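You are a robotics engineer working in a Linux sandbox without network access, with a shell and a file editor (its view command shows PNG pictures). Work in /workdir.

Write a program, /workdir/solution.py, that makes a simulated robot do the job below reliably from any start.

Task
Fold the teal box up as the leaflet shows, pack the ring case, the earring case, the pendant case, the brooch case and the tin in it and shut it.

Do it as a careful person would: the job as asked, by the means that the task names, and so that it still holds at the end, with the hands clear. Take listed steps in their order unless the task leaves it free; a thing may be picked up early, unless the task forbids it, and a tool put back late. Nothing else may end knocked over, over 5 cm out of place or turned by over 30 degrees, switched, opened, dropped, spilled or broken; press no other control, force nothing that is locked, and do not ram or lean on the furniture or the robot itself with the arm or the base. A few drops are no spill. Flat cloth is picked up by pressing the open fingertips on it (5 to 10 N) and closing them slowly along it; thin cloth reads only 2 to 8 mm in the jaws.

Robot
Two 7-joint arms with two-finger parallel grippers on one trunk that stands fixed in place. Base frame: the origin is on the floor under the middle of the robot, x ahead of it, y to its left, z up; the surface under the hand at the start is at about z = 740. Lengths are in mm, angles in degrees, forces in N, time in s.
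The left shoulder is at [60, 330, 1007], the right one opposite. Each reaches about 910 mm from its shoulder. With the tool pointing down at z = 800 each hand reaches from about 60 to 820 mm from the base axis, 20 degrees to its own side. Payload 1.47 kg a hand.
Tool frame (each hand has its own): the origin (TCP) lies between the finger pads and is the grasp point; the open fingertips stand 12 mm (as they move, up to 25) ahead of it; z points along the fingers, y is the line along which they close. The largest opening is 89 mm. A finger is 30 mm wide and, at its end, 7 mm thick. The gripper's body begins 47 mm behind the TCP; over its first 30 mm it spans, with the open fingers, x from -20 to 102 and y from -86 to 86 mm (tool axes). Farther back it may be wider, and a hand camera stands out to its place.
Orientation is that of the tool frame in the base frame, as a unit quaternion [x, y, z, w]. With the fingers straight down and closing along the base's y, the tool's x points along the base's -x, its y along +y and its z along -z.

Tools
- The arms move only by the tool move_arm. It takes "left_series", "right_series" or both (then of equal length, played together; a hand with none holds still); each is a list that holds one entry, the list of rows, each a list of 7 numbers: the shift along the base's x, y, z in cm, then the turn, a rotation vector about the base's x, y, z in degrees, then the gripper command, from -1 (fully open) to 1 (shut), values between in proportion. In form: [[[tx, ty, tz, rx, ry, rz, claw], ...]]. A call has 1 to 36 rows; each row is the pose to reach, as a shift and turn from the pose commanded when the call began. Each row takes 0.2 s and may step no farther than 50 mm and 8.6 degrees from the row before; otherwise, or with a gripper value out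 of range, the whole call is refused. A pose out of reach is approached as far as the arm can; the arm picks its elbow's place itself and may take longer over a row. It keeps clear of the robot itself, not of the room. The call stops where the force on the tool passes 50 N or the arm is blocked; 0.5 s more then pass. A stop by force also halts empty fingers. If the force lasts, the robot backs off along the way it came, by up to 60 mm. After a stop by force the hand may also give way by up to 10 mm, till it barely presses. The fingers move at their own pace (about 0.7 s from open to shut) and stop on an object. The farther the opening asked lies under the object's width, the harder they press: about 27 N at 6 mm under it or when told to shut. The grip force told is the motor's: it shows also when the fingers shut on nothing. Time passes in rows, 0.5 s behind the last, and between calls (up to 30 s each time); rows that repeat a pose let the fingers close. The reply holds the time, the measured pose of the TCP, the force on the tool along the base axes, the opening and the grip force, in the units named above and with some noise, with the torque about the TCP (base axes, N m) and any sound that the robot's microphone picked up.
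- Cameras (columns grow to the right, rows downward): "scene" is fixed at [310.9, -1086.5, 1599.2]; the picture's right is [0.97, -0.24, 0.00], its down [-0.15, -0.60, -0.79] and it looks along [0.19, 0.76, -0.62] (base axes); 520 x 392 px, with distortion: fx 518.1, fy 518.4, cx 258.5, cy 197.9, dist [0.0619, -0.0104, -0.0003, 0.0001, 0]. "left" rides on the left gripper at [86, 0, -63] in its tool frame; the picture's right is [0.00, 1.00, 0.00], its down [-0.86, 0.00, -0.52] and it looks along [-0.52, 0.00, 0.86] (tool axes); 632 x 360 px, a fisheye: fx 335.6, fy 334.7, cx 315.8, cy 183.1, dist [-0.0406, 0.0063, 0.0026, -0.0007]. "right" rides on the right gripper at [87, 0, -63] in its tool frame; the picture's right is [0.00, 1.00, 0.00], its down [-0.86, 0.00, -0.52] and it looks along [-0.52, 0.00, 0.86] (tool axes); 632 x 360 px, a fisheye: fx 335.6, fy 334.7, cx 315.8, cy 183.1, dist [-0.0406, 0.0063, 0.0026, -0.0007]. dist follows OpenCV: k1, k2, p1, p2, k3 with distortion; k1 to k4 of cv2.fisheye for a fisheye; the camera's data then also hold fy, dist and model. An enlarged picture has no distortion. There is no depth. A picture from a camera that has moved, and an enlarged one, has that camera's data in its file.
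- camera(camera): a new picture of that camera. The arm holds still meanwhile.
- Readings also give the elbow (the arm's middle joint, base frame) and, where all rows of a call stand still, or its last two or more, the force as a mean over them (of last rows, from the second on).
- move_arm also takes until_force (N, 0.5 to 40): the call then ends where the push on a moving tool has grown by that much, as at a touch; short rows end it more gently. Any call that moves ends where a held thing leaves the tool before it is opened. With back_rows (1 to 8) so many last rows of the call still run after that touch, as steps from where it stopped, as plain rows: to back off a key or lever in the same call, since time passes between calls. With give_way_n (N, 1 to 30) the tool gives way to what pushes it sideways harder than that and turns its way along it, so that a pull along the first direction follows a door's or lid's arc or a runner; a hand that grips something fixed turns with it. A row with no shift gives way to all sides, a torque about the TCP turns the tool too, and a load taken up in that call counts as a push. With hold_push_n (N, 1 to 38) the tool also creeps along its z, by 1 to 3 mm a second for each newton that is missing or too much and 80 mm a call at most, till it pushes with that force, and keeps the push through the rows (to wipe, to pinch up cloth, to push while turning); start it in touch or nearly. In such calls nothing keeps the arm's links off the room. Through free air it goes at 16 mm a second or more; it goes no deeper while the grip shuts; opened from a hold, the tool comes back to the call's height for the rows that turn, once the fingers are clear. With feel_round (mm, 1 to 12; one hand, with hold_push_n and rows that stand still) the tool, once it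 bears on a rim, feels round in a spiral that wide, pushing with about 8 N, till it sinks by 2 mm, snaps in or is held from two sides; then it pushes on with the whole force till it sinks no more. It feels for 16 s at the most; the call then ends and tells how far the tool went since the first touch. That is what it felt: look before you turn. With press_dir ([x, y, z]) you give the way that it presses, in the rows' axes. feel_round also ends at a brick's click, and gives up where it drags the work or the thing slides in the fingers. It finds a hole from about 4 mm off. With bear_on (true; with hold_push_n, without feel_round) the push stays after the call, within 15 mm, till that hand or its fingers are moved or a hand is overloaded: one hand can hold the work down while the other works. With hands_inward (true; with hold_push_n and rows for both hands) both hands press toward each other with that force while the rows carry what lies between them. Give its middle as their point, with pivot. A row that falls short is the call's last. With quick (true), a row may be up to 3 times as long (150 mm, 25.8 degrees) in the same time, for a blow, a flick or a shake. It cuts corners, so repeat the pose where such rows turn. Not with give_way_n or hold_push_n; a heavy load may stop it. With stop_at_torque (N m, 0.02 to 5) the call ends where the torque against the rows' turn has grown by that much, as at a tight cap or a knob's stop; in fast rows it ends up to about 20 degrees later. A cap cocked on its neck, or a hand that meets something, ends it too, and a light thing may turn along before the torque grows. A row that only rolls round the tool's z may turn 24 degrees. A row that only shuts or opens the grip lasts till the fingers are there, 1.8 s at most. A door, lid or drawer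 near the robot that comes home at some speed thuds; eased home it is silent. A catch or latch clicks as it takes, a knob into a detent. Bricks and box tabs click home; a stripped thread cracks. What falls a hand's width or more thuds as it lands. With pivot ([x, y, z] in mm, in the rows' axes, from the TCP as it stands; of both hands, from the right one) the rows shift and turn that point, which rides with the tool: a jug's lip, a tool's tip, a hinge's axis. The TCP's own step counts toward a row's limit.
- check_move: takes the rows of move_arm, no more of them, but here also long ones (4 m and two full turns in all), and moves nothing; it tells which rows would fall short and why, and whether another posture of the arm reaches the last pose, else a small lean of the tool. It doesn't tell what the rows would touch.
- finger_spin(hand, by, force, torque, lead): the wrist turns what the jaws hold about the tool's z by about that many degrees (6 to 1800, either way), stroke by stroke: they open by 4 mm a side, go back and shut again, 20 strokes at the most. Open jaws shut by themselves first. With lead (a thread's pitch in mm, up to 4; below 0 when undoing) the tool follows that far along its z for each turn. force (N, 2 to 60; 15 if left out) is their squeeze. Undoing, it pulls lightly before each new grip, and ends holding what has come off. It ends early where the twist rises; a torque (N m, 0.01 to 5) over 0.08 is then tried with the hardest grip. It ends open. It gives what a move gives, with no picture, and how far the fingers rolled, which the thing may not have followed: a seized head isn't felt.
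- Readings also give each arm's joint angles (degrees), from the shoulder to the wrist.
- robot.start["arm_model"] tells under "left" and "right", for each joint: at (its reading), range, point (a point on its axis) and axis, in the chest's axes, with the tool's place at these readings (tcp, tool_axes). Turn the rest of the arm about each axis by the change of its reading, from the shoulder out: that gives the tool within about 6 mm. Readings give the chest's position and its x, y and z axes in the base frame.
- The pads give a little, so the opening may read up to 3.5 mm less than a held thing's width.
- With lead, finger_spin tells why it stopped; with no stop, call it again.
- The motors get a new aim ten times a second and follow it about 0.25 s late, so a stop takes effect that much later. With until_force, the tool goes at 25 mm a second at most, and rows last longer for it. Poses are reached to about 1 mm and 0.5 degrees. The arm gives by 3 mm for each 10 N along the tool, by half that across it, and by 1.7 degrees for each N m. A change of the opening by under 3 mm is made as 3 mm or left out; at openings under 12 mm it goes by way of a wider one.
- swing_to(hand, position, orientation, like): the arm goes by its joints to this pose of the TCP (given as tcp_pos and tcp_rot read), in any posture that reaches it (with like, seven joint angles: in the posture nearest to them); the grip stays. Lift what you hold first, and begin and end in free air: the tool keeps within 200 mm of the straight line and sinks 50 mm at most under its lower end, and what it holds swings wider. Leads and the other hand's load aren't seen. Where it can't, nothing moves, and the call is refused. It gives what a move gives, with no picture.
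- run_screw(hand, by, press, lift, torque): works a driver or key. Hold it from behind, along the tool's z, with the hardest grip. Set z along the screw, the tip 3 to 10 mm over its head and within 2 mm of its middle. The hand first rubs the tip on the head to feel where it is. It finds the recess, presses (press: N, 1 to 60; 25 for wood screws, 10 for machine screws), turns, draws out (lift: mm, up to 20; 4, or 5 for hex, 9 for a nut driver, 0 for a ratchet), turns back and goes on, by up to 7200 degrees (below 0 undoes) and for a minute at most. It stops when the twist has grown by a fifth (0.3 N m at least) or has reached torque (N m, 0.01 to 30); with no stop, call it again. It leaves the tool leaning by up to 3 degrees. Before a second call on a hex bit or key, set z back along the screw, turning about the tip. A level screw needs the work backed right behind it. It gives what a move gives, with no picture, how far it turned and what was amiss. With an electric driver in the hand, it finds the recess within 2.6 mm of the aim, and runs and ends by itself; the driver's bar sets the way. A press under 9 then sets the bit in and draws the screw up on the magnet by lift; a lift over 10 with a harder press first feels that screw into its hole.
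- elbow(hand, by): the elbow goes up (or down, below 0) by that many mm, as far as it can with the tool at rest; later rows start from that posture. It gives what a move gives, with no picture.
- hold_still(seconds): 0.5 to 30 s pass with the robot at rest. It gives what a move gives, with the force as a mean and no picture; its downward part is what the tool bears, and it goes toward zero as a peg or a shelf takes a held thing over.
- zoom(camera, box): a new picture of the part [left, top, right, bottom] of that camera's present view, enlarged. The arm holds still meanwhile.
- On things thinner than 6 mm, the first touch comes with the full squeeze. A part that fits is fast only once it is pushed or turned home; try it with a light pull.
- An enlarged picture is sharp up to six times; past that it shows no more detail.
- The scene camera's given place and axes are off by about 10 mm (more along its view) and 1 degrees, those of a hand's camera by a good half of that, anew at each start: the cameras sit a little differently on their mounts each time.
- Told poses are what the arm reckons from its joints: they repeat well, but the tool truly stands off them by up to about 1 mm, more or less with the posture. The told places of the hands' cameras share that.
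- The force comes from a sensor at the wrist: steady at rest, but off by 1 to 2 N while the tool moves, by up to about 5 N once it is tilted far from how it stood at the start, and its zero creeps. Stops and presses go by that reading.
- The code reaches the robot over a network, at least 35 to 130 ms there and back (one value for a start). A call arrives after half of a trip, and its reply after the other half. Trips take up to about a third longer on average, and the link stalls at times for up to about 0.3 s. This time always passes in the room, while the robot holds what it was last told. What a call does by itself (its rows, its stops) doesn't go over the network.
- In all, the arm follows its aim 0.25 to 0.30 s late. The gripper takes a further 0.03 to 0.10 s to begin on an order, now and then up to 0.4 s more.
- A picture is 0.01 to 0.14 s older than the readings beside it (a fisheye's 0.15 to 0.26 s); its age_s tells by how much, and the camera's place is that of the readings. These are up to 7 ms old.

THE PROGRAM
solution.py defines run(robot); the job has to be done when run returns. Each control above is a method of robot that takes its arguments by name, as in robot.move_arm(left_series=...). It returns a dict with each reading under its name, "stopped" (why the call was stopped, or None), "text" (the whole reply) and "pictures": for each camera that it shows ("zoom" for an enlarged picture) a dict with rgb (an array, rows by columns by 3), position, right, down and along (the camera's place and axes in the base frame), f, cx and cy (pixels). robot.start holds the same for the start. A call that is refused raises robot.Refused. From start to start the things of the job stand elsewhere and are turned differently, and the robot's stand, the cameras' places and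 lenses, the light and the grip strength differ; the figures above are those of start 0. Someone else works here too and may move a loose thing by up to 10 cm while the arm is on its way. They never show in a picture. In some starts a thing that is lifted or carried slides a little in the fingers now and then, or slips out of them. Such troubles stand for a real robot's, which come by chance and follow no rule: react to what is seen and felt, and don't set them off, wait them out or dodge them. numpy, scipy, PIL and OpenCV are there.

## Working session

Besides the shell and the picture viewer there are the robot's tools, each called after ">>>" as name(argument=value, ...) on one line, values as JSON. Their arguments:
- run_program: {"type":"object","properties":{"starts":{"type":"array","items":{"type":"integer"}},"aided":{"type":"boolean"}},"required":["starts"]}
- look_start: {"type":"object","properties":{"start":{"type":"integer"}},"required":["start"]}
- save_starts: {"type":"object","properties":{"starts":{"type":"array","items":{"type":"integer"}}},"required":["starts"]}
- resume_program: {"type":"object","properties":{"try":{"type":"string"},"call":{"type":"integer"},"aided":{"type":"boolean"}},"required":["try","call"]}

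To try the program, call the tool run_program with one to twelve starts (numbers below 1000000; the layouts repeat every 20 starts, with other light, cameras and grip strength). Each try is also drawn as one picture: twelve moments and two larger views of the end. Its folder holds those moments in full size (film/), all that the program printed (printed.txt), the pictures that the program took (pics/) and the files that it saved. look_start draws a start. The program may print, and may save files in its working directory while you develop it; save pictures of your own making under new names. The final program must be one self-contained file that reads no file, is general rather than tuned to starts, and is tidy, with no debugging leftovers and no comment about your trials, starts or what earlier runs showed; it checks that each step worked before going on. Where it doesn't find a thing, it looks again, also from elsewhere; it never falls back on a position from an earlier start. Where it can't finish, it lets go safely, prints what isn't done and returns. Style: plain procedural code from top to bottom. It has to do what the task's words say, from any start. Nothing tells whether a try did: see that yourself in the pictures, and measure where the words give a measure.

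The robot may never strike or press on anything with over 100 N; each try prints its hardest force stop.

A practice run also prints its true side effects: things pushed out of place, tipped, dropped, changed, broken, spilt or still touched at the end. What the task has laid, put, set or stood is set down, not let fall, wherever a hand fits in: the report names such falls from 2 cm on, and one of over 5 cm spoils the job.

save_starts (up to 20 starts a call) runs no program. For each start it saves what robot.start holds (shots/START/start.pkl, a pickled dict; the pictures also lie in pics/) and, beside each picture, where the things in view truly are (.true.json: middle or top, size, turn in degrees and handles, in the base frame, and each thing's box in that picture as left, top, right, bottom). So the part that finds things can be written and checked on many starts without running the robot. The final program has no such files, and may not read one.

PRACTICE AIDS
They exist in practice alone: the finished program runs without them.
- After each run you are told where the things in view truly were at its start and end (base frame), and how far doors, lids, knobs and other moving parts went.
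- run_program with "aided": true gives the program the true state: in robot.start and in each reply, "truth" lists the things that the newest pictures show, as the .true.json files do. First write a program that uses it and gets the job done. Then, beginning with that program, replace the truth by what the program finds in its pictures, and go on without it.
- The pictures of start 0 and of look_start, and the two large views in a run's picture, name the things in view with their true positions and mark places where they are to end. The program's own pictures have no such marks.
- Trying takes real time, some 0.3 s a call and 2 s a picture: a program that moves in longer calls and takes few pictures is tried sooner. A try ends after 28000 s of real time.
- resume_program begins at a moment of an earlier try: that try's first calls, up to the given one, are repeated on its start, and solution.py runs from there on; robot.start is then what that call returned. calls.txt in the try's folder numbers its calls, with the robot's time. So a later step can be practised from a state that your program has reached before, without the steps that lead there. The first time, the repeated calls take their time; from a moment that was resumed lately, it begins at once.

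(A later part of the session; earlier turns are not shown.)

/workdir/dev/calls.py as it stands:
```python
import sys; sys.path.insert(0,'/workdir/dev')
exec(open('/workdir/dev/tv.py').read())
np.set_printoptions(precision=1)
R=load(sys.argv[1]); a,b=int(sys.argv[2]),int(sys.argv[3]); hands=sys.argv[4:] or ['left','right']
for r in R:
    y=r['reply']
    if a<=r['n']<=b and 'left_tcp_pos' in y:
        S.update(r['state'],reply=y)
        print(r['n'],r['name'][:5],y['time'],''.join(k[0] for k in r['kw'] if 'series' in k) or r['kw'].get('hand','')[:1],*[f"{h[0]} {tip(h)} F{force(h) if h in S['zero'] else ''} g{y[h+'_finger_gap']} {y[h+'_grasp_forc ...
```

```bash
cd /workdir && dev/S 058_start34 'MARK pack earring' 'MARK pack pendant' 170 | head -30; dev/S 058_start36 'MARK pack brooch' 'MARK shut' 170 | head -50;  dev/S 058_start25 'MARK fold_sides' 'MARK pack_things' 130 | grep -E 'MARK|PRINT|carry' | sed 's/ \[-\?[0-9]*, .*//' | head -70
```

```text
MARK pack earring case call 647 t 1035.4 [21, 5, 7, 121, -1, 54, 22] [7, -2, -3, 129, 0, 54, 80]
 grasp earring case left cost 4.7 fingers [ 0. -0. -100.] camera -72.1 42
 item earring case 1.0 [520. 460. -70.9] ((55, 42, 26), 'earring case')
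 err earring case [-1. 0.] 1.1 z 753.0 tilt 0 box [-62.8 384.5]
 grasp earring case left cost 2.2 fingers [ 0. -0. -100.] camera -70.9 42
 gripped 33.6 [-0.1 0.1 0.1]
 item earring case 3.0 [488. 530. -69.4] ((55, 42, 26), 'earring case')
 err earring case [-1. 1.] -0.4 z 753.0 tilt 0 box [-102.5 449.4]
 grasp earring case left cost 3.2 fingers [ -0. 0. -100.] camera 110.6 42
 item earring case 1.0 [489.4 528. -69.4] ((55, 42, 26), 'earring case')
 err earring case [ 0.4 -1. ] -0.4 z 753.0 tilt 0 box [-102.5 449.4]
 grasp earring case left cost 2.1 fingers [ -0. 0. -100.] camera 110.6 42
 gripped 41.3 [ 0.3 0. -0.2]
 slot earring case [ 0. 28. 3.] room 6.7
 LOC 691 [539.2 70.9 -6.6] err [ 1. 1.7 -0. ] fw=90/90 wt=89/90 iw=91/90 f=67/69 fs=89/90 fbe=96/96 ns=89/90 nbe=98/93
 slot earring case [ 0. 28. 3.] room 6.7
 call 693 t 1113.7 stopped in row 18 (left hand): the force on the tool changed []
 set earring case [ 0. 27.8 15.8] [-0. -0.1 -0.1] 41.3 [-0.6 0.4 2.6]
 item earring case 1.0 [542.4 98.6 -6.6] ((55, 42, 26), 'earring case')
 err earring case [-0.6 0.6] 0.4 z 756.0 tilt 0 box [ 0.7 27.3]
MARK pack pendant case call 697 t 1118.4 [1, 17, 27, 107, -9, 57, 26] [6, -2, -2, 129, 0, 54, 79]
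MARK pack brooch case call 667 t 1126.1 [4, -5, 21, 135, 3, 50, -78] [23, -30, 7, 154, 5, 56, 107]
 grasp brooch case right cost 2.4 fingers [ 0. -0. -100.] camera -86.4 50
 item brooch case 0.9 [ 358. -342. -85.3] ((50, 50, 28), 'brooch case')
 err brooch case [0. 2.] 0.7 z 754.0 tilt 0 box [ 62.2 -540. ]
 grasp brooch case right cost 2.1 fingers [ 0. -0. -100.] camera -85.3 50
 gripped 49.2 [-0.3 -0. 0.3]
 slot brooch case [-48. -38. 3.] room 4.7
 LOC 679 [407.8 186.6 -12.1] err [1.4 3.4 1. ] fw=90/90 wt=77/90 iw=102/90 bw=1/0 l=4/0 fs=88/90 fbe=80/96 fww=96/99 ns=88/90 nbe=78/99 nww=95/89
 slot brooch case [-48. -38. 3.] room 4.7
 set brooch case [-47.6 -36.9 18.1] [0.6 0.9 0.2] 49.2 [-0.5 -1. 3.9]
 item brooch case 0 None ((50, 50, 28), 'brooch case')
 item brooch case 3.1 [352.3 162.1 78.7] ((50, 50, 28), 'brooch case')
 err brooch case [-1.7 1.1] 0.7 z 757.0 tilt 0 box [-47.2 -36.4]
MARK pack tin call 708 t 1198.9 [8, -10, 1, 110, 0, 81, 99] [7, -10, 2, 110, 1, 81, 99]
 grasp tin right cost 2.8 fingers [ 0. -0. -100.] camera -75.4 47
 item tin 0.9 [ 463.4 -272.8 14.6] ((47, 47, 24), 'tin')
 err tin [0.4 2.2] -18.4 z 752.0 tilt 0 box [ 151. -439.7]
 grasp tin right cost 2.1 fingers [ 0. -0. -100.] camera -75.4 47
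 gripped 47.1 [-0.1 0. 0.5]
 slot tin [63. 29. 3.] room 4.3
 LOC 720 [405.7 187.1 -13.3] err [-0.7 3.9 -0.1] fw=90/90 wt=77/90 iw=102/90 bw=1/0 fs=88/90 fbe=80/96 fww=96/99 ns=88/90 nbe=78/99
 slot tin [63. 29. 3.] room 4.3
 call 722 t 1229.8 stopped in row 17 (right hand): the force on the tool change []
 set tin [63.8 30.1 21.5] [1. 1. 7.5] 47.1 [ 0. -0.6 1.4]
 item tin 1.1 [475.2 202.6 -13.3] ((47, 47, 24), 'tin')
 err tin [-1.8 2.6] -18.3 z 755.0 tilt 0 box [66.4 28.9]
MARK shut call 728 t 1240.0 [-12, -4, -6, 131, -1, 53, 39] [23, -30, 8, 153, 5, 56, 109]
MARK fold_sides call 29 t 39.7
MARK slide_box call 29 t 39.7
MARK fold_side far call 67 t 94.8
 carry 38 9.3 3.5 [146.2 39.5 37.1]
 carry 60 4.3 3.1 [139.7 34.1 36.6]
MARK fold_side near call 120 t 173.9
 carry 38 10.8 4.0 [-150.8 -37.8 34.3]
 carry 60 5.1 3.1 [-141.7 -33.7 38.4]
MARK fold_ears call 217 t 308.5
MARK fold_ear far back call 217 t 308.5
MARK fold_ear near back call 227 t 331.6
MARK fold_ear far front call 237 t 354.2
MARK fold_ear near front call 265 t 405.0
MARK fold_front_wall call 275 t 430.7
 carry 38 13.9 3.8 [-41.7 196.3 36.6]
 carry 60 -0.2 0.1 [-39.6 176.8 41.3]
 carry 38 9.9 1.9 [-39.7 195.8 37.3]
 carry 60 15.2 1.8 [-38.5 182.5 46.1]
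MARK lock_front call 356 t 544.8
MARK tuck_ear right far call 388 t 581.0
MARK tuck_ear right near call 397 t 602.7
MARK fold_back_wall call 416 t 639.8
MARK slide_box call 416 t 639.8
MARK raise_back call 530 t 805.7
MARK pinch_flap right call 547 t 826.4
 carry 38 15.0 4.0 [ 29.9 -335.5 29.9]
MARK pull_up right call 586 t 887.4
MARK fold_lid call 619 t 942.4
MARK fold_wing far call 619 t 942.4
 carry 38 11.0 3.2 [ 140.8 -231.9 33.6]
 carry 60 9.4 4.8 [ 135.4 -232.3 35.5]
MARK fold_wing near call 652 t 997.5
 carry 38 12.0 4.2 [-141.7 -231.8 29. ]
 carry 60 7.5 3.4 [-135. -230.4 33. ]
MARK fold_flap call 748 t 1132.0
 carry 60 1.5 2.8 [ -1.3 -325.6 30.8]
MARK pack_things call 790 t 1197.2
```

```bash
cd /workdir && dev/S 058_start25 'MARK fold_side near' 'MARK fold_ears' 170 | head -40; python3 dev/calls.py 058_start25 145 200 right | cut -c1-110 | head -60; dev/S 058_start25 'MARK fold_wing near' 'MARK fold_flap' 170 | head -30
```

```text
MARK fold_side near call 120 t 173.9 [26, 13, -4, 110, 1, 57, 72] [18, 18, 14, 137, 28, 14, 111]
 LOC 128 [494.7 -11.6 -14.7] err [-1.2 -0.6 0.2] fs=84/81 ffe=-8/0 fbe=-8/0
 LOC 138 [496.1 -12.7 -15. ] err [ 0.2 -1.7 -0.1] fs=84/84 ffe=-8/0
 carry 38 10.8 4.0 [-150.8 -37.8 34.3]
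 carry 60 5.1 3.1 [-141.7 -33.7 38.4]
 over 147 140.9 [-5.3 -1.1 6.2]
 over 150 143.3 [-5.9 -1.5 7.4]
 over 153 145.7 [-6.3 -2.1 8.6]
 LOC 217 [501.1 -13.1 -14.1] err [ 3.3 -1.3 -1.1] fs=84/87 ffe=-8/0 ns=82/77 nfe=-8/0 nbe=-8/0
MARK fold_ears call 217 t 308.5 [14, 30, 14, 116, 17, 31, 87] [26, -3, -2, 130, 0, 54, 107]
145 move_ 211.2 r r [-170.7  -34.9    0.1] F[-0.2  0.  -0.2] g0.0 23.0 q[ 40  14  10 138   2  30 152] 
146 move_ 212.4 r r [-171.   -35.1   -0.6] F[-0.1 -0.1 -0.3] g0.0 22.9 q[ 40  14  10 138   2  30 152] 
147 move_ 213.7 r r [-171.3  -35.1   -1.6] F[-0.3 -0.3 -0.5] g0.0 22.5 q[ 40  14  10 138   2  29 152] 
148 move_ 214.8 r r [-170.4  -35.3   -2.6] F[-0.1 -0.2 -0.5] g0.0 22.8 q[ 40  15  10 138   2  29 152] 
149 move_ 216.1 r r [-170.8  -35.4    0.1] F[-0.2  0.1 -0. ] g0.0 22.9 q[ 40  14  10 138   2  30 152] 
150 move_ 217.3 r r [-167.   -34.6    0.4] F[-0.3  0.   0.2] g0.0 22.8 q[ 40  14  10 138   2  30 152] 
151 move_ 218.5 r r [-163.6  -34.3    2.5] F[-2.8 -0.5  4.1] g0.0 22.6 q[ 39  14  10 137   2  30 151] 
152 move_ 219.7 r r [-159.1  -34.     2.7] F[-2.8 -0.3  4.9] g0.0 22.6 q[ 39  15   9 137   2  31 151] 
153 move_ 220.9 r r [-155.   -34.3    2.9] F[-2.3  0.2  3.5] g0.0 22.6 q[ 39  15   9 136   2  31 150] 
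154 move_ 222.1 r r [-151.3  -34.8    2.8] F[-1.5 -0.4  2.7] g0.0 22.6 q[ 38  15   9 136   2  31 150] 
155 move_ 223.3 r r [-147.   -34.8    2.9] F[-1.1  0.3  1.8] g0.0 23.0 q[ 38  15   9 136   2  31 150] 
156 move_ 224.5 r r [-143.5  -34.5    3. ] F[-2.1 -0.4  2.9] g0.0 23.2 q[ 38  16   9 135   2  31 149] 
157 move_ 225.8 r r [-138.9  -34.9    2.8] F[-2.4  0.   3.2] g0.0 21.9 q[ 38  16   8 135   2  32 149] 
158 move_ 226.9 r r [-134.8  -35.4    2.8] F[-1.1 -0.6  2.5] g0.0 22.3 q[ 37  16   8 134   2  32 148] 
159 move_ 228.3 r r [-130.7  -34.9    3. ] F[-0.3 -0.5  0.4] g0.0 23.1 q[ 37  16   8 134   2  32 148] 
160 move_ 229.5 r r [-126.5  -34.5    2.7] F[-1.2  0.4  1.4] g0.0 22.1 q[ 37  17   8 133   2  32 147] 
161 move_ 230.7 r r [-122.6  -34.     3.1] F[-0.7 -0.2  0.4] g0.0 23.1 q[ 36  17   8 133   2  32 147] 
162 move_ 232.5 r r [-145.1  -33.7    3.3] F[-0.3  0.  -0.2] g0.0 23.0 q[ 38  15   9 135   2  31 149] 
163 move_ 233.9 r r [-170.5  -35.    12.2] F[-0.4 -0.1 -0.3] g0.0 23.3 q[ 40  12  10 138   3  32 152] 
164 move_ 235.3 r r [-170.8  -34.9    3.3] F[-0.1  0.  -0.5] g0.0 22.4 q[ 40  14  10 138   2  30 152] 
165 move_ 236.6 r r [-170.2  -34.9    2.5] F[-0.2 -0.1  0.1] g0.0 22.0 q[ 40  14  10 138   2  30 152] 
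166 move_ 237.8 r r [-170.6  -35.3    0.7] F[-0.1 -0.  -0.1] g0.0 23.1 q[ 40  14  10 138   2  30 152] 
167 move_ 239.0 r r [-170.8  -34.1   -0.2] F[-0.3 -0.2  0.1] g0.0 22.7 q[ 40  14  10 138   2  30 152] 
168 move_ 240.2 r r [-170.8  -34.4   -2. ] F[-0.1 -0.   0.1] g0.0 22.7 q[ 40  15  10 138   2  29 152] 
169 move_ 241.4 r r [-171.   -34.7   -2.9] F[-0.1 -0.1  0.1] g0.0 22.8 q[ 40  15  10 138   2  29 152] 
170 move_ 242.7 r r [-170.8  -35.     1.5] F[-0.1 -0.4  0.2] g0.0 22.3 q[ 40  14  10 138   2  30 152] 
171 move_ 243.9 r r [-166.9  -34.4    1.9] F[-0.5 -0.1  0.6] g0.0 22.7 q[ 40  14   9 138   2  30 152] 
172 move_ 245.1 r r [-162.9  -34.1    2.9] F[-2.  0.  3.] g0.0 22.7 q[ 40  14   9 137   2  30 151] 
173 move_ 246.3 r r [-158.9  -34.4    3. ] F[-1.5 -0.1  3. ] g0.0 22.3 q[ 39  14   9 137   2  31 151] 
174 move_ 247.5 r r [-155.   -34.     2.8] F[-1.8 -0.2  3. ] g0.0 22.8 q[ 39  15   9 136   2  31 150] 
175 move_ 248.7 r r [-150.7  -34.6    3. ] F[-1.3 -0.1  2.5] g0.0 22.4 q[ 39  15   9 136   2  31 150] 
176 move_ 249.9 r r [-147.   -33.9    3. ] F[-1.7 -0.3  2.4] g0.0 22.4 q[ 38  15   8 135   2  31 150] 
177 move_ 251.1 r r [-143.1  -34.5    2.9] F[-1.7 -0.2  2.5] g0.0 22.5 q[ 38  16   8 135   2  31 149] 
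178 move_ 252.3 r r [-139.2  -34.     2.9] F[-1.9  0.   3.2] g0.0 22.8 q[ 38  16   8 134   2  32 149] 
179 move_ 253.5 r r [-135.1  -34.4    2.9] F[-0.  -0.3  0.6] g0.0 22.2 q[ 38  16   8 134   2  32 148] 
180 move_ 254.7 r r [-130.4  -33.6    3. ] F[-0.6 -0.4  1.3] g0.0 22.9 q[ 37  16   8 134   2  32 148] 
181 move_ 255.9 r r [-126.5  -34.2    3.1] F[ 0.  -0.   0.5] g0.0 22.6 q[ 37  17   8 133   2  32 147] 
182 move_ 257.1 r r [-122.3  -33.8    2.9] F[-0.5 -0.4  0.9] g0.0 22.5 q[ 37  17   8 133   2  32 147] 
183 move_ 259.0 r r [-145.   -32.7    3.3] F[-0.  -0.6 -0. ] g0.0 22.8 q[ 39  16   8 135   2  32 149] 
184 move_ 260.4 r r [-170.7  -34.1   11.8] F[-0.2 -0.4 -0.1] g0.0 22.6 q[ 40  12   9 138   3  32 152] 
185 move_ 261.8 r r [-170.5  -34.1    3.2] F[-0.   0.1  0. ] g0.0 22.7 q[ 40  14   9 138   3  30 152] 
186 move_ 263.0 r r [-170.5  -33.8    1.4] F[-0.2 -0.3  0.3] g0.0 22.4 q[ 40  14   9 138   3  30 152] 
187 move_ 264.2 r r [-170.2  -34.     0.6] F[-0.2 -0.3  0.4] g0.0 22.8 q[ 40  14   9 138   3  30 152] 
188 move_ 265.4 r r [-170.7  -34.4   -1.1] F[-0.1 -0.3  0. ] g0.0 22.4 q[ 40  14   9 138   2  30 152] 
189 move_ 266.6 r r [-169.8  -34.4   -2.1] F[-0.3 -0.1  0.1] g0.0 23.1 q[ 40  15   9 138   2  30 152] 
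190 move_ 267.9 r r [-170.2  -34.2   -2.8] F[-0.3 -0.1  0.1] g0.0 22.8 q[ 40  15   9 138   2  29 152] 
191 move_ 269.1 r r [-170.5  -34.6   -0.4] F[ 0.  -0.5 -0.3] g0.0 23.3 q[ 40  14   9 138   3  30 152] 
192 move_ 270.3 r r [-167.3  -33.8   -0.2] F[-1.5 -0.4  0.4] g0.0 22.8 q[ 40  15   9 137   3  30 152] 
193 move_ 271.5 r r [-166.6  -33.8   -0.4] F[-8.  -0.2  3.2] g0.0 22.6 q[ 40  15   9 137   3  30 151] 
194 move_ 272.7 r r [-165.7  -34.3   -0.1] F[-12.6  -1.1   3.5] g0.0 21.7 q[ 40  15   9 137   3  31 150] 
195 move_ 273.9 r r [-164.8  -35.2   -0.3] F[-13.9  -2.    4.4] g0.0 23.0 q[ 39  15   9 137   3  31 150] 
196 move_ 276.1 r r [-150.8  -37.8   34.3] F[-10.9  -4.8   3.5] g0.0 22.1 q[ 38  10   9 135   4  37 148] 
197 move_ 278.1 r r [-173.1  -36.8   34.1] F[0.  0.1 0.1] g0.0 23.1 q[ 40   8  10 138   4  35 152] 
198 move_ 279.5 r r [-170.7  -33.9   12.2] F[ 0.1 -0.3 -0.2] g0.0 22.3 q[ 40  12   9 138   3  32 152] 
199 move_ 280.9 r r [-170.5  -34.3    3.1] F[ 0.  -0.3  0.1] g0.0 23.1 q[ 40  14   9 138   3  30 152] 
200 move_ 282.1 r r [-170.5  -34.6    1.3] F[-0.  -0.   0.2] g0.0 22.7 q[ 40  14   9 138   3  30 152] 
MARK fold_wing near call 652 t 997.5 [72, 41, -12, 100, -10, 29, 149] [-17, -18, 10, 144, 4, 54, 72]
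 LOC 658 [502.3 -14.8 -13.4] err [ 0.6 -2.7 -0.3] f=22/24 fs=89/90 fbe=98/97 fww=95/96 ns=89/90 nbe=98/93
 LOC 669 [500.5 -16.8 -13.4] err [-1.1 -4.7 -0.3] f=22/27 fs=89/90 fbe=98/97 fww=95/94 ns=89/90 nbe=98/93
 carry 38 12.0 4.2 [-141.7 -231.8 29. ]
 carry 60 7.5 3.4 [-135. -230.4 33. ]
 over 164 158.4 [-1.4 -1.3 2.5]
 over 167 162.3 [-1.2 -1.1 2.9]
 over 170 164.9 [-0.6 -1.2 2.9]
 LOC 748 [499.6 -17. -13.2] err [-1.2 -5. -0.2] f=22/27 fbe=98/97 fww=95/95 ns=89/90 nbe=98/93 nww=95/98
MARK fold_flap call 748 t 1132.0 [41, 56, 11, 72, 8, 42, 28] [-17, -18, 9, 144, 3, 54, 72]
```

```bash
cd /workdir && dev/S 057_start33 'MARK fold_side near' 'MARK fold_ears' 170 | head -12; a=$(grep -m1 'MARK fold_side near' runs/057_start33/log.txt | awk '{print $5}'); python3 dev/calls.py 057_start33 $((a+20)) $((a+75)) right | cut -c1-75 | head -52; dev/S 057_start33 'MARK fold_wing near' 'MARK fold_flap' 170 | head -12;  python3 dev/calls.py 058_start25 672 735 right | cut -c1-75 | awk 'NR<16 || NR>47'
```

```text
MARK fold_side near call 157 t 235.8 [25, 9, -3, 115, 0, 56, 99] [11, 29, 14, 116, 18, 31, 89]
 LOC 165 [544.5 -7.7 10.9] err [-1. -0.8 -0.1] fs=83/81 ffe=-7/0 fbe=-7/0
 LOC 175 [544.6 -7.5 10.9] err [-0.8 -0.7 -0.1] fs=83/82 ffe=-7/0 fbe=-7/0
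 carry 38 0.0 -0.0 [-147.2 -34.9 33.3]
 carry 38 0.0 -0.1 [-148.6 -35.2 34. ]
 carry 38 0.1 0.1 [-147.6 -34.6 32.7]
PRINT near side: a panel could not be lifted off the table
 LOC 224 [544.1 -6.9 11.1] err [ 0.2 0.1 -0.1] ffe=-7/0 fbe=-7/0
MARK fold_side near call 224 t 332.9 [24, 8, -1, 116, 0, 56, 102] [24, 16, -5, 105, 2, 58, 75]
 LOC 228 [543.7 -7.9 11. ] err [-0.4 -0.9 -0.2] fs=83/81 ffe=-7/0 fbe=-7/0
 LOC 238 [543.5 -7.7 11.1] err [-0.3 -0.7 -0.2] fs=83/83 ffe=-7/0 ns=0/2
 carry 38 9.7 4.7 [-153.7 -36.6 31.3]
177 move_ 264.1 r r [-171.5  -36.2  116.9] F[ 0.2  0.2 -0.3] g0.0 22.3 q[ 3
178 move_ 268.9 r r [-171.7  -35.7   21.3] F[-0.4 -0.1  0.4] g0.0 22.3 q[ 3
179 move_ 270.1 r r [-171.4  -35.4   12.6] F[ 0.2 -0.  -0. ] g0.0 22.0 q[ 3
180 move_ 271.5 r r [-171.3  -35.8    3.4] F[ 0.1 -0.  -0.1] g0.0 22.7 q[ 3
181 move_ 272.7 r r [-171.7  -35.8    2.7] F[ 0.1 -0.1  0. ] g0.0 22.3 q[ 3
182 move_ 273.9 r r [-171.7  -35.5    0.4] F[0. 0. 0.] g0.0 22.2 q[ 37  14 
183 move_ 275.1 r r [-171.3  -36.1   -0.4] F[-0.  -0.   0.1] g0.0 23.0 q[ 3
184 move_ 276.4 r r [-171.5  -36.    -1.4] F[-0.1 -0.1 -0.1] g0.0 22.4 q[ 3
185 move_ 277.6 r r [-171.4  -35.8   -2.4] F[ 0.  -0.1  0. ] g0.0 22.9 q[ 3
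186 move_ 278.8 r r [-168.4  -34.9   -3.1] F[-2.8  1.1  0.8] g0.0 22.4 q[ 3
187 move_ 280.0 r r [-168.4  -34.9   -3.1] F[-9.   0.9  4.1] g0.0 22.6 q[ 3
188 move_ 281.2 r r [-168.4  -34.9   -3.1] F[-13.6   1.3   4.5] g0.0 22.1 q
189 move_ 283.4 r r [-147.2  -34.9   33.3] F[-0.  -0.1  0. ] g0.0 23.0 q[ 3
190 move_ 285.2 r r [-171.1  -35.6   33.7] F[-0.2 -0.1  0. ] g0.0 22.0 q[ 3
191 move_ 286.6 r r [-171.8  -35.7   12.5] F[-0.  -0.3 -0. ] g0.0 22.2 q[ 3
192 move_ 288.0 r r [-171.2  -35.7    3. ] F[-0.2 -0.2 -0.1] g0.0 22.2 q[ 3
193 move_ 289.2 r r [-171.4  -35.6    2.2] F[-0.   0.2  0.2] g0.0 22.4 q[ 3
194 move_ 290.5 r r [-171.8  -35.6    1.2] F[0.1 0.  0.1] g0.0 22.1 q[ 36  
195 move_ 291.7 r r [-170.8  -35.4   -0.6] F[-0.  -0.1  0.1] g0.0 22.5 q[ 3
196 move_ 292.9 r r [-171.5  -35.6   -1.1] F[ 0.  -0.1  0.2] g0.0 22.6 q[ 3
197 move_ 294.1 r r [-171.8  -35.4   -2.9] F[ 0.  -0.1  0.1] g0.0 22.7 q[ 3
198 move_ 295.3 r r [-168.7  -35.3   -2.6] F[-2.6  0.6  1.1] g0.0 22.6 q[ 3
199 move_ 296.5 r r [-168.6  -35.3   -2.6] F[-8.9  0.4  4.2] g0.0 22.1 q[ 3
200 move_ 297.7 r r [-168.6  -35.2   -2.7] F[-16.   -0.1   7.9] g0.0 22.8 q
201 move_ 299.9 r r [-148.6  -35.2   34. ] F[0.1 0.1 0.1] g0.0 22.8 q[ 36  
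202 move_ 301.8 r r [-172.4  -35.3   34.8] F[-0. -0.  0.] g0.0 22.7 q[ 36  
203 move_ 303.2 r r [-172.   -35.9   11.9] F[ 0.1 -0.  -0.1] g0.0 22.1 q[ 3
204 move_ 304.6 r r [-171.5  -36.3    3. ] F[ 0.1 -0.   0.2] g0.0 22.5 q[ 3
205 move_ 305.8 r r [-171.1  -35.5    2.2] F[0.  0.1 0. ] g0.0 22.4 q[ 36  
206 move_ 307.0 r r [-171.5  -35.4    1.5] F[-0.   0.1  0.1] g0.0 22.7 q[ 3
207 move_ 308.2 r r [-171.4  -35.1   -0.4] F[-0.   0.1 -0.1] g0.0 22.3 q[ 3
208 move_ 309.4 r r [-171.1  -36.    -1.3] F[-0.1  0.   0. ] g0.0 22.2 q[ 3
209 move_ 310.6 r r [-171.4  -35.8   -2.1] F[-0.1 -0.1  0.1] g0.0 22.3 q[ 3
210 move_ 311.8 r r [-168.6  -35.3   -3. ] F[-2.7  0.4  0.8] g0.0 22.7 q[ 3
211 move_ 313.0 r r [-168.5  -35.2   -3. ] F[-9.2  0.9  4. ] g0.0 22.2 q[ 3
212 move_ 314.3 r r [-168.4  -35.2   -3. ] F[-13.7   1.4   4.4] g0.0 22.1 q
213 move_ 316.5 r r [-147.6  -34.6   32.7] F[-0.1 -0.1  0. ] g0.0 21.9 q[ 3
214 move_ 318.3 r r [-171.6  -35.    33.3] F[-0.2 -0.1 -0.1] g0.0 23.0 q[ 3
215 move_ 321.7 l r [-171.1  -35.1   33.1] F[-0.1 -0.  -0. ] g0.0 21.7 q[ 3
216 move_ 325.3 r r [-171.5  -35.1  115.1] F[-0.1 -0.   0.1] g0.0 22.5 q[ 3
217 move_ 326.5 l r [-171.4  -35.3  115.2] F[ 0.   0.  -0.1] g0.0 22.6 q[ 3
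218 swing 327.6 l r [-171.5  -35.1  115.2] F[ 0.   0.  -0.1] g0.0 22.4 q[ 3
219 move_ 328.8 l r [-171.4  -35.3  115.2] F[ 0.1  0.  -0.1] g0.0 22.6 q[ 3
220 move_ 330.0 r r [-171.5  -34.7  145.8] F[-0.2 -0.   0.5] g0.0 22.2 q[ 3
221 swing 331.7 r r [  -0.3 -150.7  149.6] F[-0.  -0.2 -0.3] g0.0 22.5 q[ 2
222 move_ 332.9 r r [  -0.1 -150.4  149.9] F[ 0.  -0.  -0.1] g0.0 22.5 q[ 2
225 swing 334.7 l r [  -0.2 -151.1  149.9] F[ 0.   0.2 -0.1] g0.0 22.3 q[ 2
226 move_ 335.9 l r [   0.1 -150.8  150. ] F[ 0.  0. -0.] g0.0 22.5 q[ 24  
229 move_ 338.2 l r [   0.8 -149.9  150. ] F[ 0.   0.1 -0.1] g0.0 22.3 q[ 2
230 move_ 342.2 l r [   0.8 -149.9  150. ] F[-0.   0.1 -0.1] g0.0 22.2 q[ 2
231 move_ 343.4 l r [   0.8 -149.9  150. ] F[-0.1  0.  -0.1] g0.0 21.6 q[ 2
232 move_ 344.6 l r [   0.7 -149.9  150.1] F[-0.1  0.1 -0.1] g0.0 22.5 q[ 2
MARK fold_wing near call 607 t 949.8 [60, 53, -10, 75, -11, 45, 164] [3, 16, -4, 105, 1, 58, 54]
 LOC 613 [525.8 21.6 12. ] err [-0. -1.9 -0.1] f=22/25 fs=89/90 fbe=97/98 fww=93/92 nbe=98/88
 LOC 624 [525.3 20.9 12.1] err [-0.6 -2.5 0.1] f=22/26 fs=89/90 fbe=97/98 fww=93/93 ns=89/90 nbe=98/88
 carry 38 12.3 3.7 [-140.1 -232.2 31.2]
 carry 60 7.0 2.9 [-135.2 -232.6 32.3]
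 over 164 158.3 [ 0.2 -0.2 2.8]
 over 167 161.5 [ 0.2 -0.2 2.7]
 over 170 164.8 [ 0.4 -0.3 2.7]
 LOC 656 [525.4 20.9 12.1] err [-0.7 -2.2 0.1] f=22/26 fbe=97/98 fww=93/93 ns=89/90 nbe=98/88 nww=95/95
MARK fold_flap call 656 t 1025.5 [35, 62, 8, 60, 5, 43, 46] [2, 17, -4, 104, 1, 59, 54]
672 move_ 1029.8 r r [-158.7 -232.2   21.4] F[-0.4 -0.1  0.6] g0.0 23.2 q[ 
673 move_ 1031.0 r r [-159.  -231.7   12.2] F[-0.2  0.1  0.3] g0.0 22.8 q[ 
674 move_ 1032.5 r r [-159.  -232.5    2.6] F[-0.  -0.1 -0. ] g0.0 22.7 q[ 
675 move_ 1033.7 r r [-159.2 -232.4    1.6] F[-0.  -0.1  0.2] g0.0 22.5 q[ 
676 move_ 1034.9 r r [-158.9 -232.4    0.6] F[-0.1 -0.   0.1] g0.0 22.6 q[ 
677 move_ 1036.1 r r [-159.  -232.    -0.3] F[ 0.1 -0.   0.4] g0.0 22.2 q[ 
678 move_ 1037.3 r r [-159.1 -231.9   -1.7] F[0.3 0.2 0.3] g0.0 22.4 q[ 24 
679 move_ 1038.5 r r [-159.2 -231.8   -2.8] F[0.1 0.3 0. ] g0.0 22.8 q[ 24 
680 move_ 1039.7 r r [-158.4 -231.6    0.3] F[-0.2  0.1  0.3] g0.0 22.1 q[ 
681 move_ 1040.9 r r [-154.6 -231.8    0.5] F[-0.1  0.1  0.2] g0.0 22.4 q[ 
682 move_ 1042.2 r r [-151.  -231.9    2.2] F[-2.9 -0.2  5.4] g0.0 23.1 q[ 
683 move_ 1043.3 r r [-146.7 -231.2    2.6] F[-2.3  0.9  4.3] g0.0 22.9 q[ 
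684 move_ 1044.6 r r [-143.2 -231.6    2.7] F[-2.1 -0.1  3.5] g0.0 23.0 q[ 
685 move_ 1045.8 r r [-138.8 -232.     2.7] F[-1.4 -0.4  2.9] g0.0 22.4 q[ 
686 move_ 1047.0 r r [-134.4 -231.9    2.8] F[-0.6  0.4  1.5] g0.0 22.9 q[ 
719 move_ 1089.0 r r [-159.2 -231.2   -0.3] F[-0.  -0.2  0. ] g0.0 22.5 q[ 
720 move_ 1090.2 r r [-158.3 -230.8   -1.3] F[ 0.  -0.3  0.1] g0.0 22.7 q[ 
721 move_ 1091.4 r r [-158.6 -230.8   -3.1] F[ 0.1 -0.1  0.2] g0.0 22.1 q[ 
722 move_ 1092.6 r r [-159.  -231.6   -0.3] F[-0.1 -0.   0.1] g0.0 22.3 q[ 
723 move_ 1093.8 r r [-155.2 -230.9   -0.3] F[-0.   0.1  0.2] g0.0 22.5 q[ 
724 move_ 1095.3 r r [-152.9 -231.2   -0.2] F[-4.4  2.2  0.6] g0.0 22.8 q[ 
725 move_ 1096.5 r r [-152.1 -231.1   -0.1] F[-11.8   4.1   3.7] g0.0 22.4 
726 move_ 1097.7 r r [-151.8 -231.2   -0.2] F[-15.    4.5   5.4] g0.0 22.5 
727 move_ 1099.9 r r [-141.7 -231.8   29. ] F[-12.1  -3.4   4.1] g0.0 23.0 
728 move_ 1101.9 r r [-164.8 -230.6   29.1] F[-0.  0.  0.] g0.0 22.8 q[ 25 
729 move_ 1103.3 r r [-158.6 -230.5   12.3] F[-0.   0.2 -0.2] g0.0 22.6 q[ 
730 move_ 1104.8 r r [-158.8 -230.4    3. ] F[-0.2  0.3 -0.2] g0.0 23.4 q[ 
731 move_ 1106.0 r r [-159.1 -231.6    2.1] F[-0.2 -0.1  0.2] g0.0 22.8 q[ 
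732 move_ 1107.2 r r [-159.3 -231.5    0.8] F[-2.4  0.   0.9] g0.0 23.1 q[ 
733 move_ 1108.4 r r [-159.7 -231.7   -0.1] F[-2.6 -0.2  1. ] g0.0 22.6 q[ 
734 move_ 1109.6 r r [-159.8 -231.5   -1.7] F[-2.5 -0.2  1.4] g0.0 22.6 q[ 
735 move_ 1110.8 r r [-160.  -231.4   -2.5] F[-2.4 -0.4  1.4] g0.0 22.7 q[ 
```

```bash
cd /workdir && for r in 057_start32 057_start33 057_start37 058_start22 058_start34 058_start31 058_start25; do echo "== $r"; dev/S $r 'MARK lock_front' 'MARK fold_back_wall' 110 | grep -E 'tuck \[|LOC|click|home' | awk '/home/{h=$0;next} /tuck/{t=t" | "$0; next} {print} END{print h; print t}' | sed 's/tuck//g;s/  */ /g' | cut -c1-330; grep '  pull' runs/$r/log.txt | awk '{printf "%s:%s/%s ", $2,$4,$5} END{print ""}'; grep -A1 '  pull 95' runs/$r/log.txt | tail -1 | cut -c1-120; done; cat /tmp/t10.py
```

```text
== 057_start32
 call 337 t 541.9 ['heard: click, click']
 LOC 384 [537.9 -37.9 12.2] err [0.9 1. 0.2] fw=90/90 wt=89/90 iw=90/90 fbe=98/99 nbe=100/98
home [-35.4 87.7 12.8] 15.9 [ 0.9 -0.3 32.2]
 | [ 80.6 -44.8 10.2] [-0.9 -0.1 0.1] | [ 81.8 -44.6 10.3] [-4.2 -0.1 1.1] | [ 83.3 -44.3 10.4] [-8.1 -1.7 3.5] | [-80.7 -45.1 10.2] [ 0.5 -0.5 -0.1] | [-82.9 -44.5 10.6] [1.4 0.5 1.1] | [-84.2 -45.1 10.8] [4.3 1.1 1.3] | [-85.1 -45.5 11.8] [6.8 0.7 1.4]
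6:3.3/-0.3 14:4.6/0.1 24:6.1/0.2 36:6.1/-0.1 50:6.3/-0.7 64:4.8/-1.1 76:4.1/-1.2 84:3.7/-1.3 90:4.8/-1.3 95:4.4/-1.3 
      T  fw=90 wt=89 iw=91 bw=90 l=6 f=-8 ffe=90 ns=89 nbe=99 (array([-0. , -1.1]), np.float64(0.4), 0)
== 057_start33
 call 406 t 628.8 ['heard: click, click']
 LOC 447 [548.1 4.2 11.9] err [ 0.8 -0.4 -0.4] fw=90/90 wt=88/90 iw=91/90 fbe=97/98 nbe=98/98
home [-37. 88.5 13.5] 13.6 [ 0.7 0. 32.4]
 | [ 81.2 -45.1 10.1] [-0.8 -0.6 -0. ] | [ 83.5 -45.1 10.5] [-1.9 0.5 0.2] | [ 84.9 -45. 10.5] [-8.3 -0.5 3. ] | [-80.4 -45.6 10.2] [ 0.7 -0.1 -0.2] | [-82.8 -45.3 10.7] [ 2.2 -0.2 0.1] | [-83.3 -45.3 11.2] [ 5.8 -0.1 0.3]
6:1.4/-0.2 14:4.2/0.2 24:5.1/0.6 36:5.9/0.7 50:6.5/0.8 64:7.3/1.1 76:6.1/1.0 84:8.0/1.0 90:6.9/1.0 95:5.4/1.0 
      T  fw=90 wt=88 iw=91 bw=91 l=6 f=-9 fs=89 fbe=97 ns=89 nbe=98 (array([ 2. , -5.2]), np.float64(-0.2), 0)
== 057_start37
 call 344 t 546.7 ['heard: click, click']
 LOC 386 [531.4 -29.7 6.9] err [0.1 0.4 0.1] fw=90/90 wt=88/90 iw=91/90 fbe=99/99 nbe=98/98
home [-35.8 84.8 12.9] 15.1 [ 2.8 -1.1 29.6]
 | [ 80.6 -45. 10.2] [-0.8 -0.1 -0. ] | [ 82.5 -44.8 10.2] [-4.2 -0.9 1.1] | [ 83.1 -44.8 10.5] [-7.5 -1.6 2.2] | [-81.3 -44.7 10.6] [ 0.6 -0.6 -0.1] | [-83.9 -45.4 10.4] [ 1.7 -0.7 0.5] | [-84.3 -45.1 11.3] [ 5.5 -0.3 -0.8]
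6:2.0/-0.4 14:4.6/-0.0 24:5.2/0.6 36:5.6/0.7 50:7.1/1.0 64:9.0/1.4 76:7.3/1.4 84:6.8/1.6 90:4.8/1.5 95:4.6/1.6 
      T  fw=90 wt=88 iw=91 bw=91 l=6 f=-9 fbe=99 ns=89 nbe=98 (array([ 0.9, -6.8]), np.float64(0.9), 0)
== 058_start22
 call 342 t 547.2 ['heard: click, click']
 LOC 384 [502.2 -6.4 -15.7] err [ 0.9 0.2 -0.3] fw=90/90 wt=88/90 iw=91/90 fbe=98/98 nbe=99/98
home [-36.5 83.4 13.4] 14.0 [ 2.6 -0.8 30.3]
 | [ 80.8 -44.6 10.6] [-0.9 -0.2 0.4] | [ 82.4 -44.4 10.6] [-3.2 0.4 1.9] | [ 83.1 -44.3 10.5] [-8.1 -1.8 3.8] | [-81.1 -44.9 10.8] [ 1.1 -0.9 1.3] | [-82.2 -44.9 10.7] [ 3.6 -0. 1.6] | [-83.3 -45.1 11.4] [ 7. -0.2 1.2]
6:2.8/0.1 14:4.9/0.5 24:5.0/1.1 36:6.9/1.4 50:5.9/1.3 64:6.0/1.5 76:5.8/1.6 84:7.9/1.3 90:6.9/1.6 95:5.7/1.3 
      T  wt=88 iw=91 bw=91 l=6 f=-9 fs=89 fbe=98 ns=89 nfe=90 nbe=99 (array([ 0.8, -4.4]), np.float64(-0.1), 0)
== 058_start34
 call 295 t 470.3 ['heard: click, click']
 LOC 336 [575.3 116.3 -6.5] err [ 0.6 1.4 -0.4] fw=90/90 wt=89/90 iw=90/90 fbe=97/98 nbe=98/98
home [-36.9 82.4 13.3] 13.6 [ 1.5 -0.4 31.1]
 | [ 80.8 -45.2 10.3] [-1.9 -0.4 1.4] | [ 81.3 -45.1 10.3] [-7.2 -2.6 3.2] | [-81. -44.4 10.5] [ 0.6 -0.7 0.4] | [-83.3 -45. 10.6] [1.8 0.1 1.4] | [-84.2 -45.5 11.1] [5.4 0.9 1.6]
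6:1.9/-0.2 14:4.8/0.4 24:6.3/1.1 36:5.8/1.1 50:6.6/1.0 64:6.4/0.9 76:8.4/0.7 84:6.6/0.5 90:4.5/0.2 95:5.3/0.3 
      T  wt=89 iw=90 bw=91 l=6 f=-9 fs=89 fbe=96 ns=89 nbe=98 (array([ 0.8, -5.9]), np.float64(-0.4), 0)
== 058_start31
 call 324 t 523.1 ['heard: click, click']
 LOC 364 [471.1 78.3 15.7] err [ 0.7 0.1 -0.3] fw=90/90 wt=88/90 iw=92/90 fbe=98/98 nbe=98/98
home [-38. 83. 13.7] 15.0 [ 2.5 -2. 32.8]
 | [ 80.6 -45.1 10.1] [-0.8 0.1 -0.2] | [ 83.2 -45. 10.5] [-2.1 -0.1 0.3] | [ 83.5 -44.9 10.5] [-8.9 -1.2 3.9] | [-80.2 -44.9 10.2] [ 0.5 -0.8 0.1] | [-82.7 -44.7 10.4] [1.2 0.5 1.1] | [-83.7 -45.5 10.9] [5.9 0.3 1. ]
6:2.8/-0.1 14:4.5/0.4 24:5.8/0.9 36:5.1/0.9 50:6.9/1.0 64:8.0/0.8 76:7.0/0.8 84:7.1/0.6 90:3.9/0.9 95:5.1/0.7 
      T  fw=90 wt=88 iw=92 bw=91 l=6 f=-9 ffe=90 fbe=98 ns=89 nbe=98 (array([ 0.5, -5.1]), np.float64(-0.7), 0)
== 058_start25
 call 374 t 566.5 ['heard: click, click']
 LOC 416 [504.4 -9.4 -13.5] err [ 0.3 -2.1 -0.2] fw=90/90 wt=89/90 iw=91/90 fbe=98/98 nbe=98/98
home [-36.8 82. 13.2] 14.0 [ 2.1 -0.4 30.8]
 | [ 81. -44.8 10.3] [-0.4 -0.2 -1. ] | [ 82.6 -44.5 10.2] [-3.2 -1.4 1.3] | [ 83.2 -44.5 10.2] [-7.7 -2.1 2. ] | [-80.6 -45.2 10.2] [ 0.7 0.2 -0.5] | [-82.5 -44.5 10.5] [2.8 0.1 0.2] | [-83.3 -44.8 11.6] [5.3 0.6 0.6]
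6:2.7/-0.3 14:4.4/0.0 24:4.6/0.8 36:4.8/1.1 50:5.3/0.8 64:7.6/0.8 76:4.1/0.9 84:5.3/1.0 90:4.3/1.0 95:4.8/0.3 
      T  fw=90 wt=88 iw=91 bw=90 l=6 f=-9 fbe=98 ns=89 nbe=98 (array([ 1.4, -0.6]), np.float64(-0.7), 0)
exec(open('/workdir/dev/tv.py').read())
LOG=[]
def log(*a): LOG.append(a)
import os
for s in map(int,sys.argv[1:]):
    f=f'/tmp/map2_{s}.pkl'
    if os.path.exists(f): S.update(pickle.load(open(f,'rb')))
    else:
        Vs,T=survey(s); S.update(items={},sizes=dict(SIZES),packed=[]); map_table(Vs)
        S['front'],S['back']=list(SIDE)[::S['mirror']]
        S['box0']=S['box']; S['box']=S['box1']=best_place(FRONT_WORK)
        S['angles'].update({n:90 for n in PANELS if 'side' in n or 'front' in n or n in('wall top','inner wall')}); S['angles'].update({'far back ear':98,'near back ear':98})
        S['box']=best_place(LID_WORK); S['angles'].update({'far wing':94,'near wing':94,'flap':66})
        pickle.dump(S,open(f,'wb'))
    S['aim']={h:(vec(400,0,900),frame(-UP,(0,SIDE[h],0)),0) for h in SIDE}
    o=[]; t0=time.time()
    for n in SLOTS:
        g=choose_grasp(n)[1]; c=LOG[-1][4]; t=f"{n[:3]} c{c:.0f}"
        k=0
        while not fits_slot(n,g) and k<2:
            sp=free_spot(n,g); t+=f" L{np.degrees(np.arccos(-g[1][2,2])):.0f} w{g[2]}>{np.linalg.norm(sp-foot(n)):.0f}mm c{grasp_cost(n,sp[None],g)[0]:.0f}"
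            S['items'][n]=vec(*sp[:2],S['items'][n][2]); g=choose_grasp(n)[1]; t+=f"/{LOG[-1][4]:.0f}"; k+=1
        p,g2=free_slot(n,g); d=to_box(p)[:2]-SLOTS[n][:2]
        st=strain(g2[0],p+g2[3]+25*UP,g2[1])
        if np.abs(d).max()>.1 or LOG[-1][-1]<3 or st>0: t+=f" slot{d.round()} r{LOG[-1][-1]:.0f} s{st:.0f}"
        S['items'][n]=vec(*p[:2],bearing(g2[1][:,0 if g2[2]==S['sizes'][n][1] else 1])); o.append(t)
    print(s,S['box0'].round(),S['box1'].round(),S['box'].round(),'\n    ',' | '.join(o),f'{time.time()-t0:.0f}s',flush=True)
```

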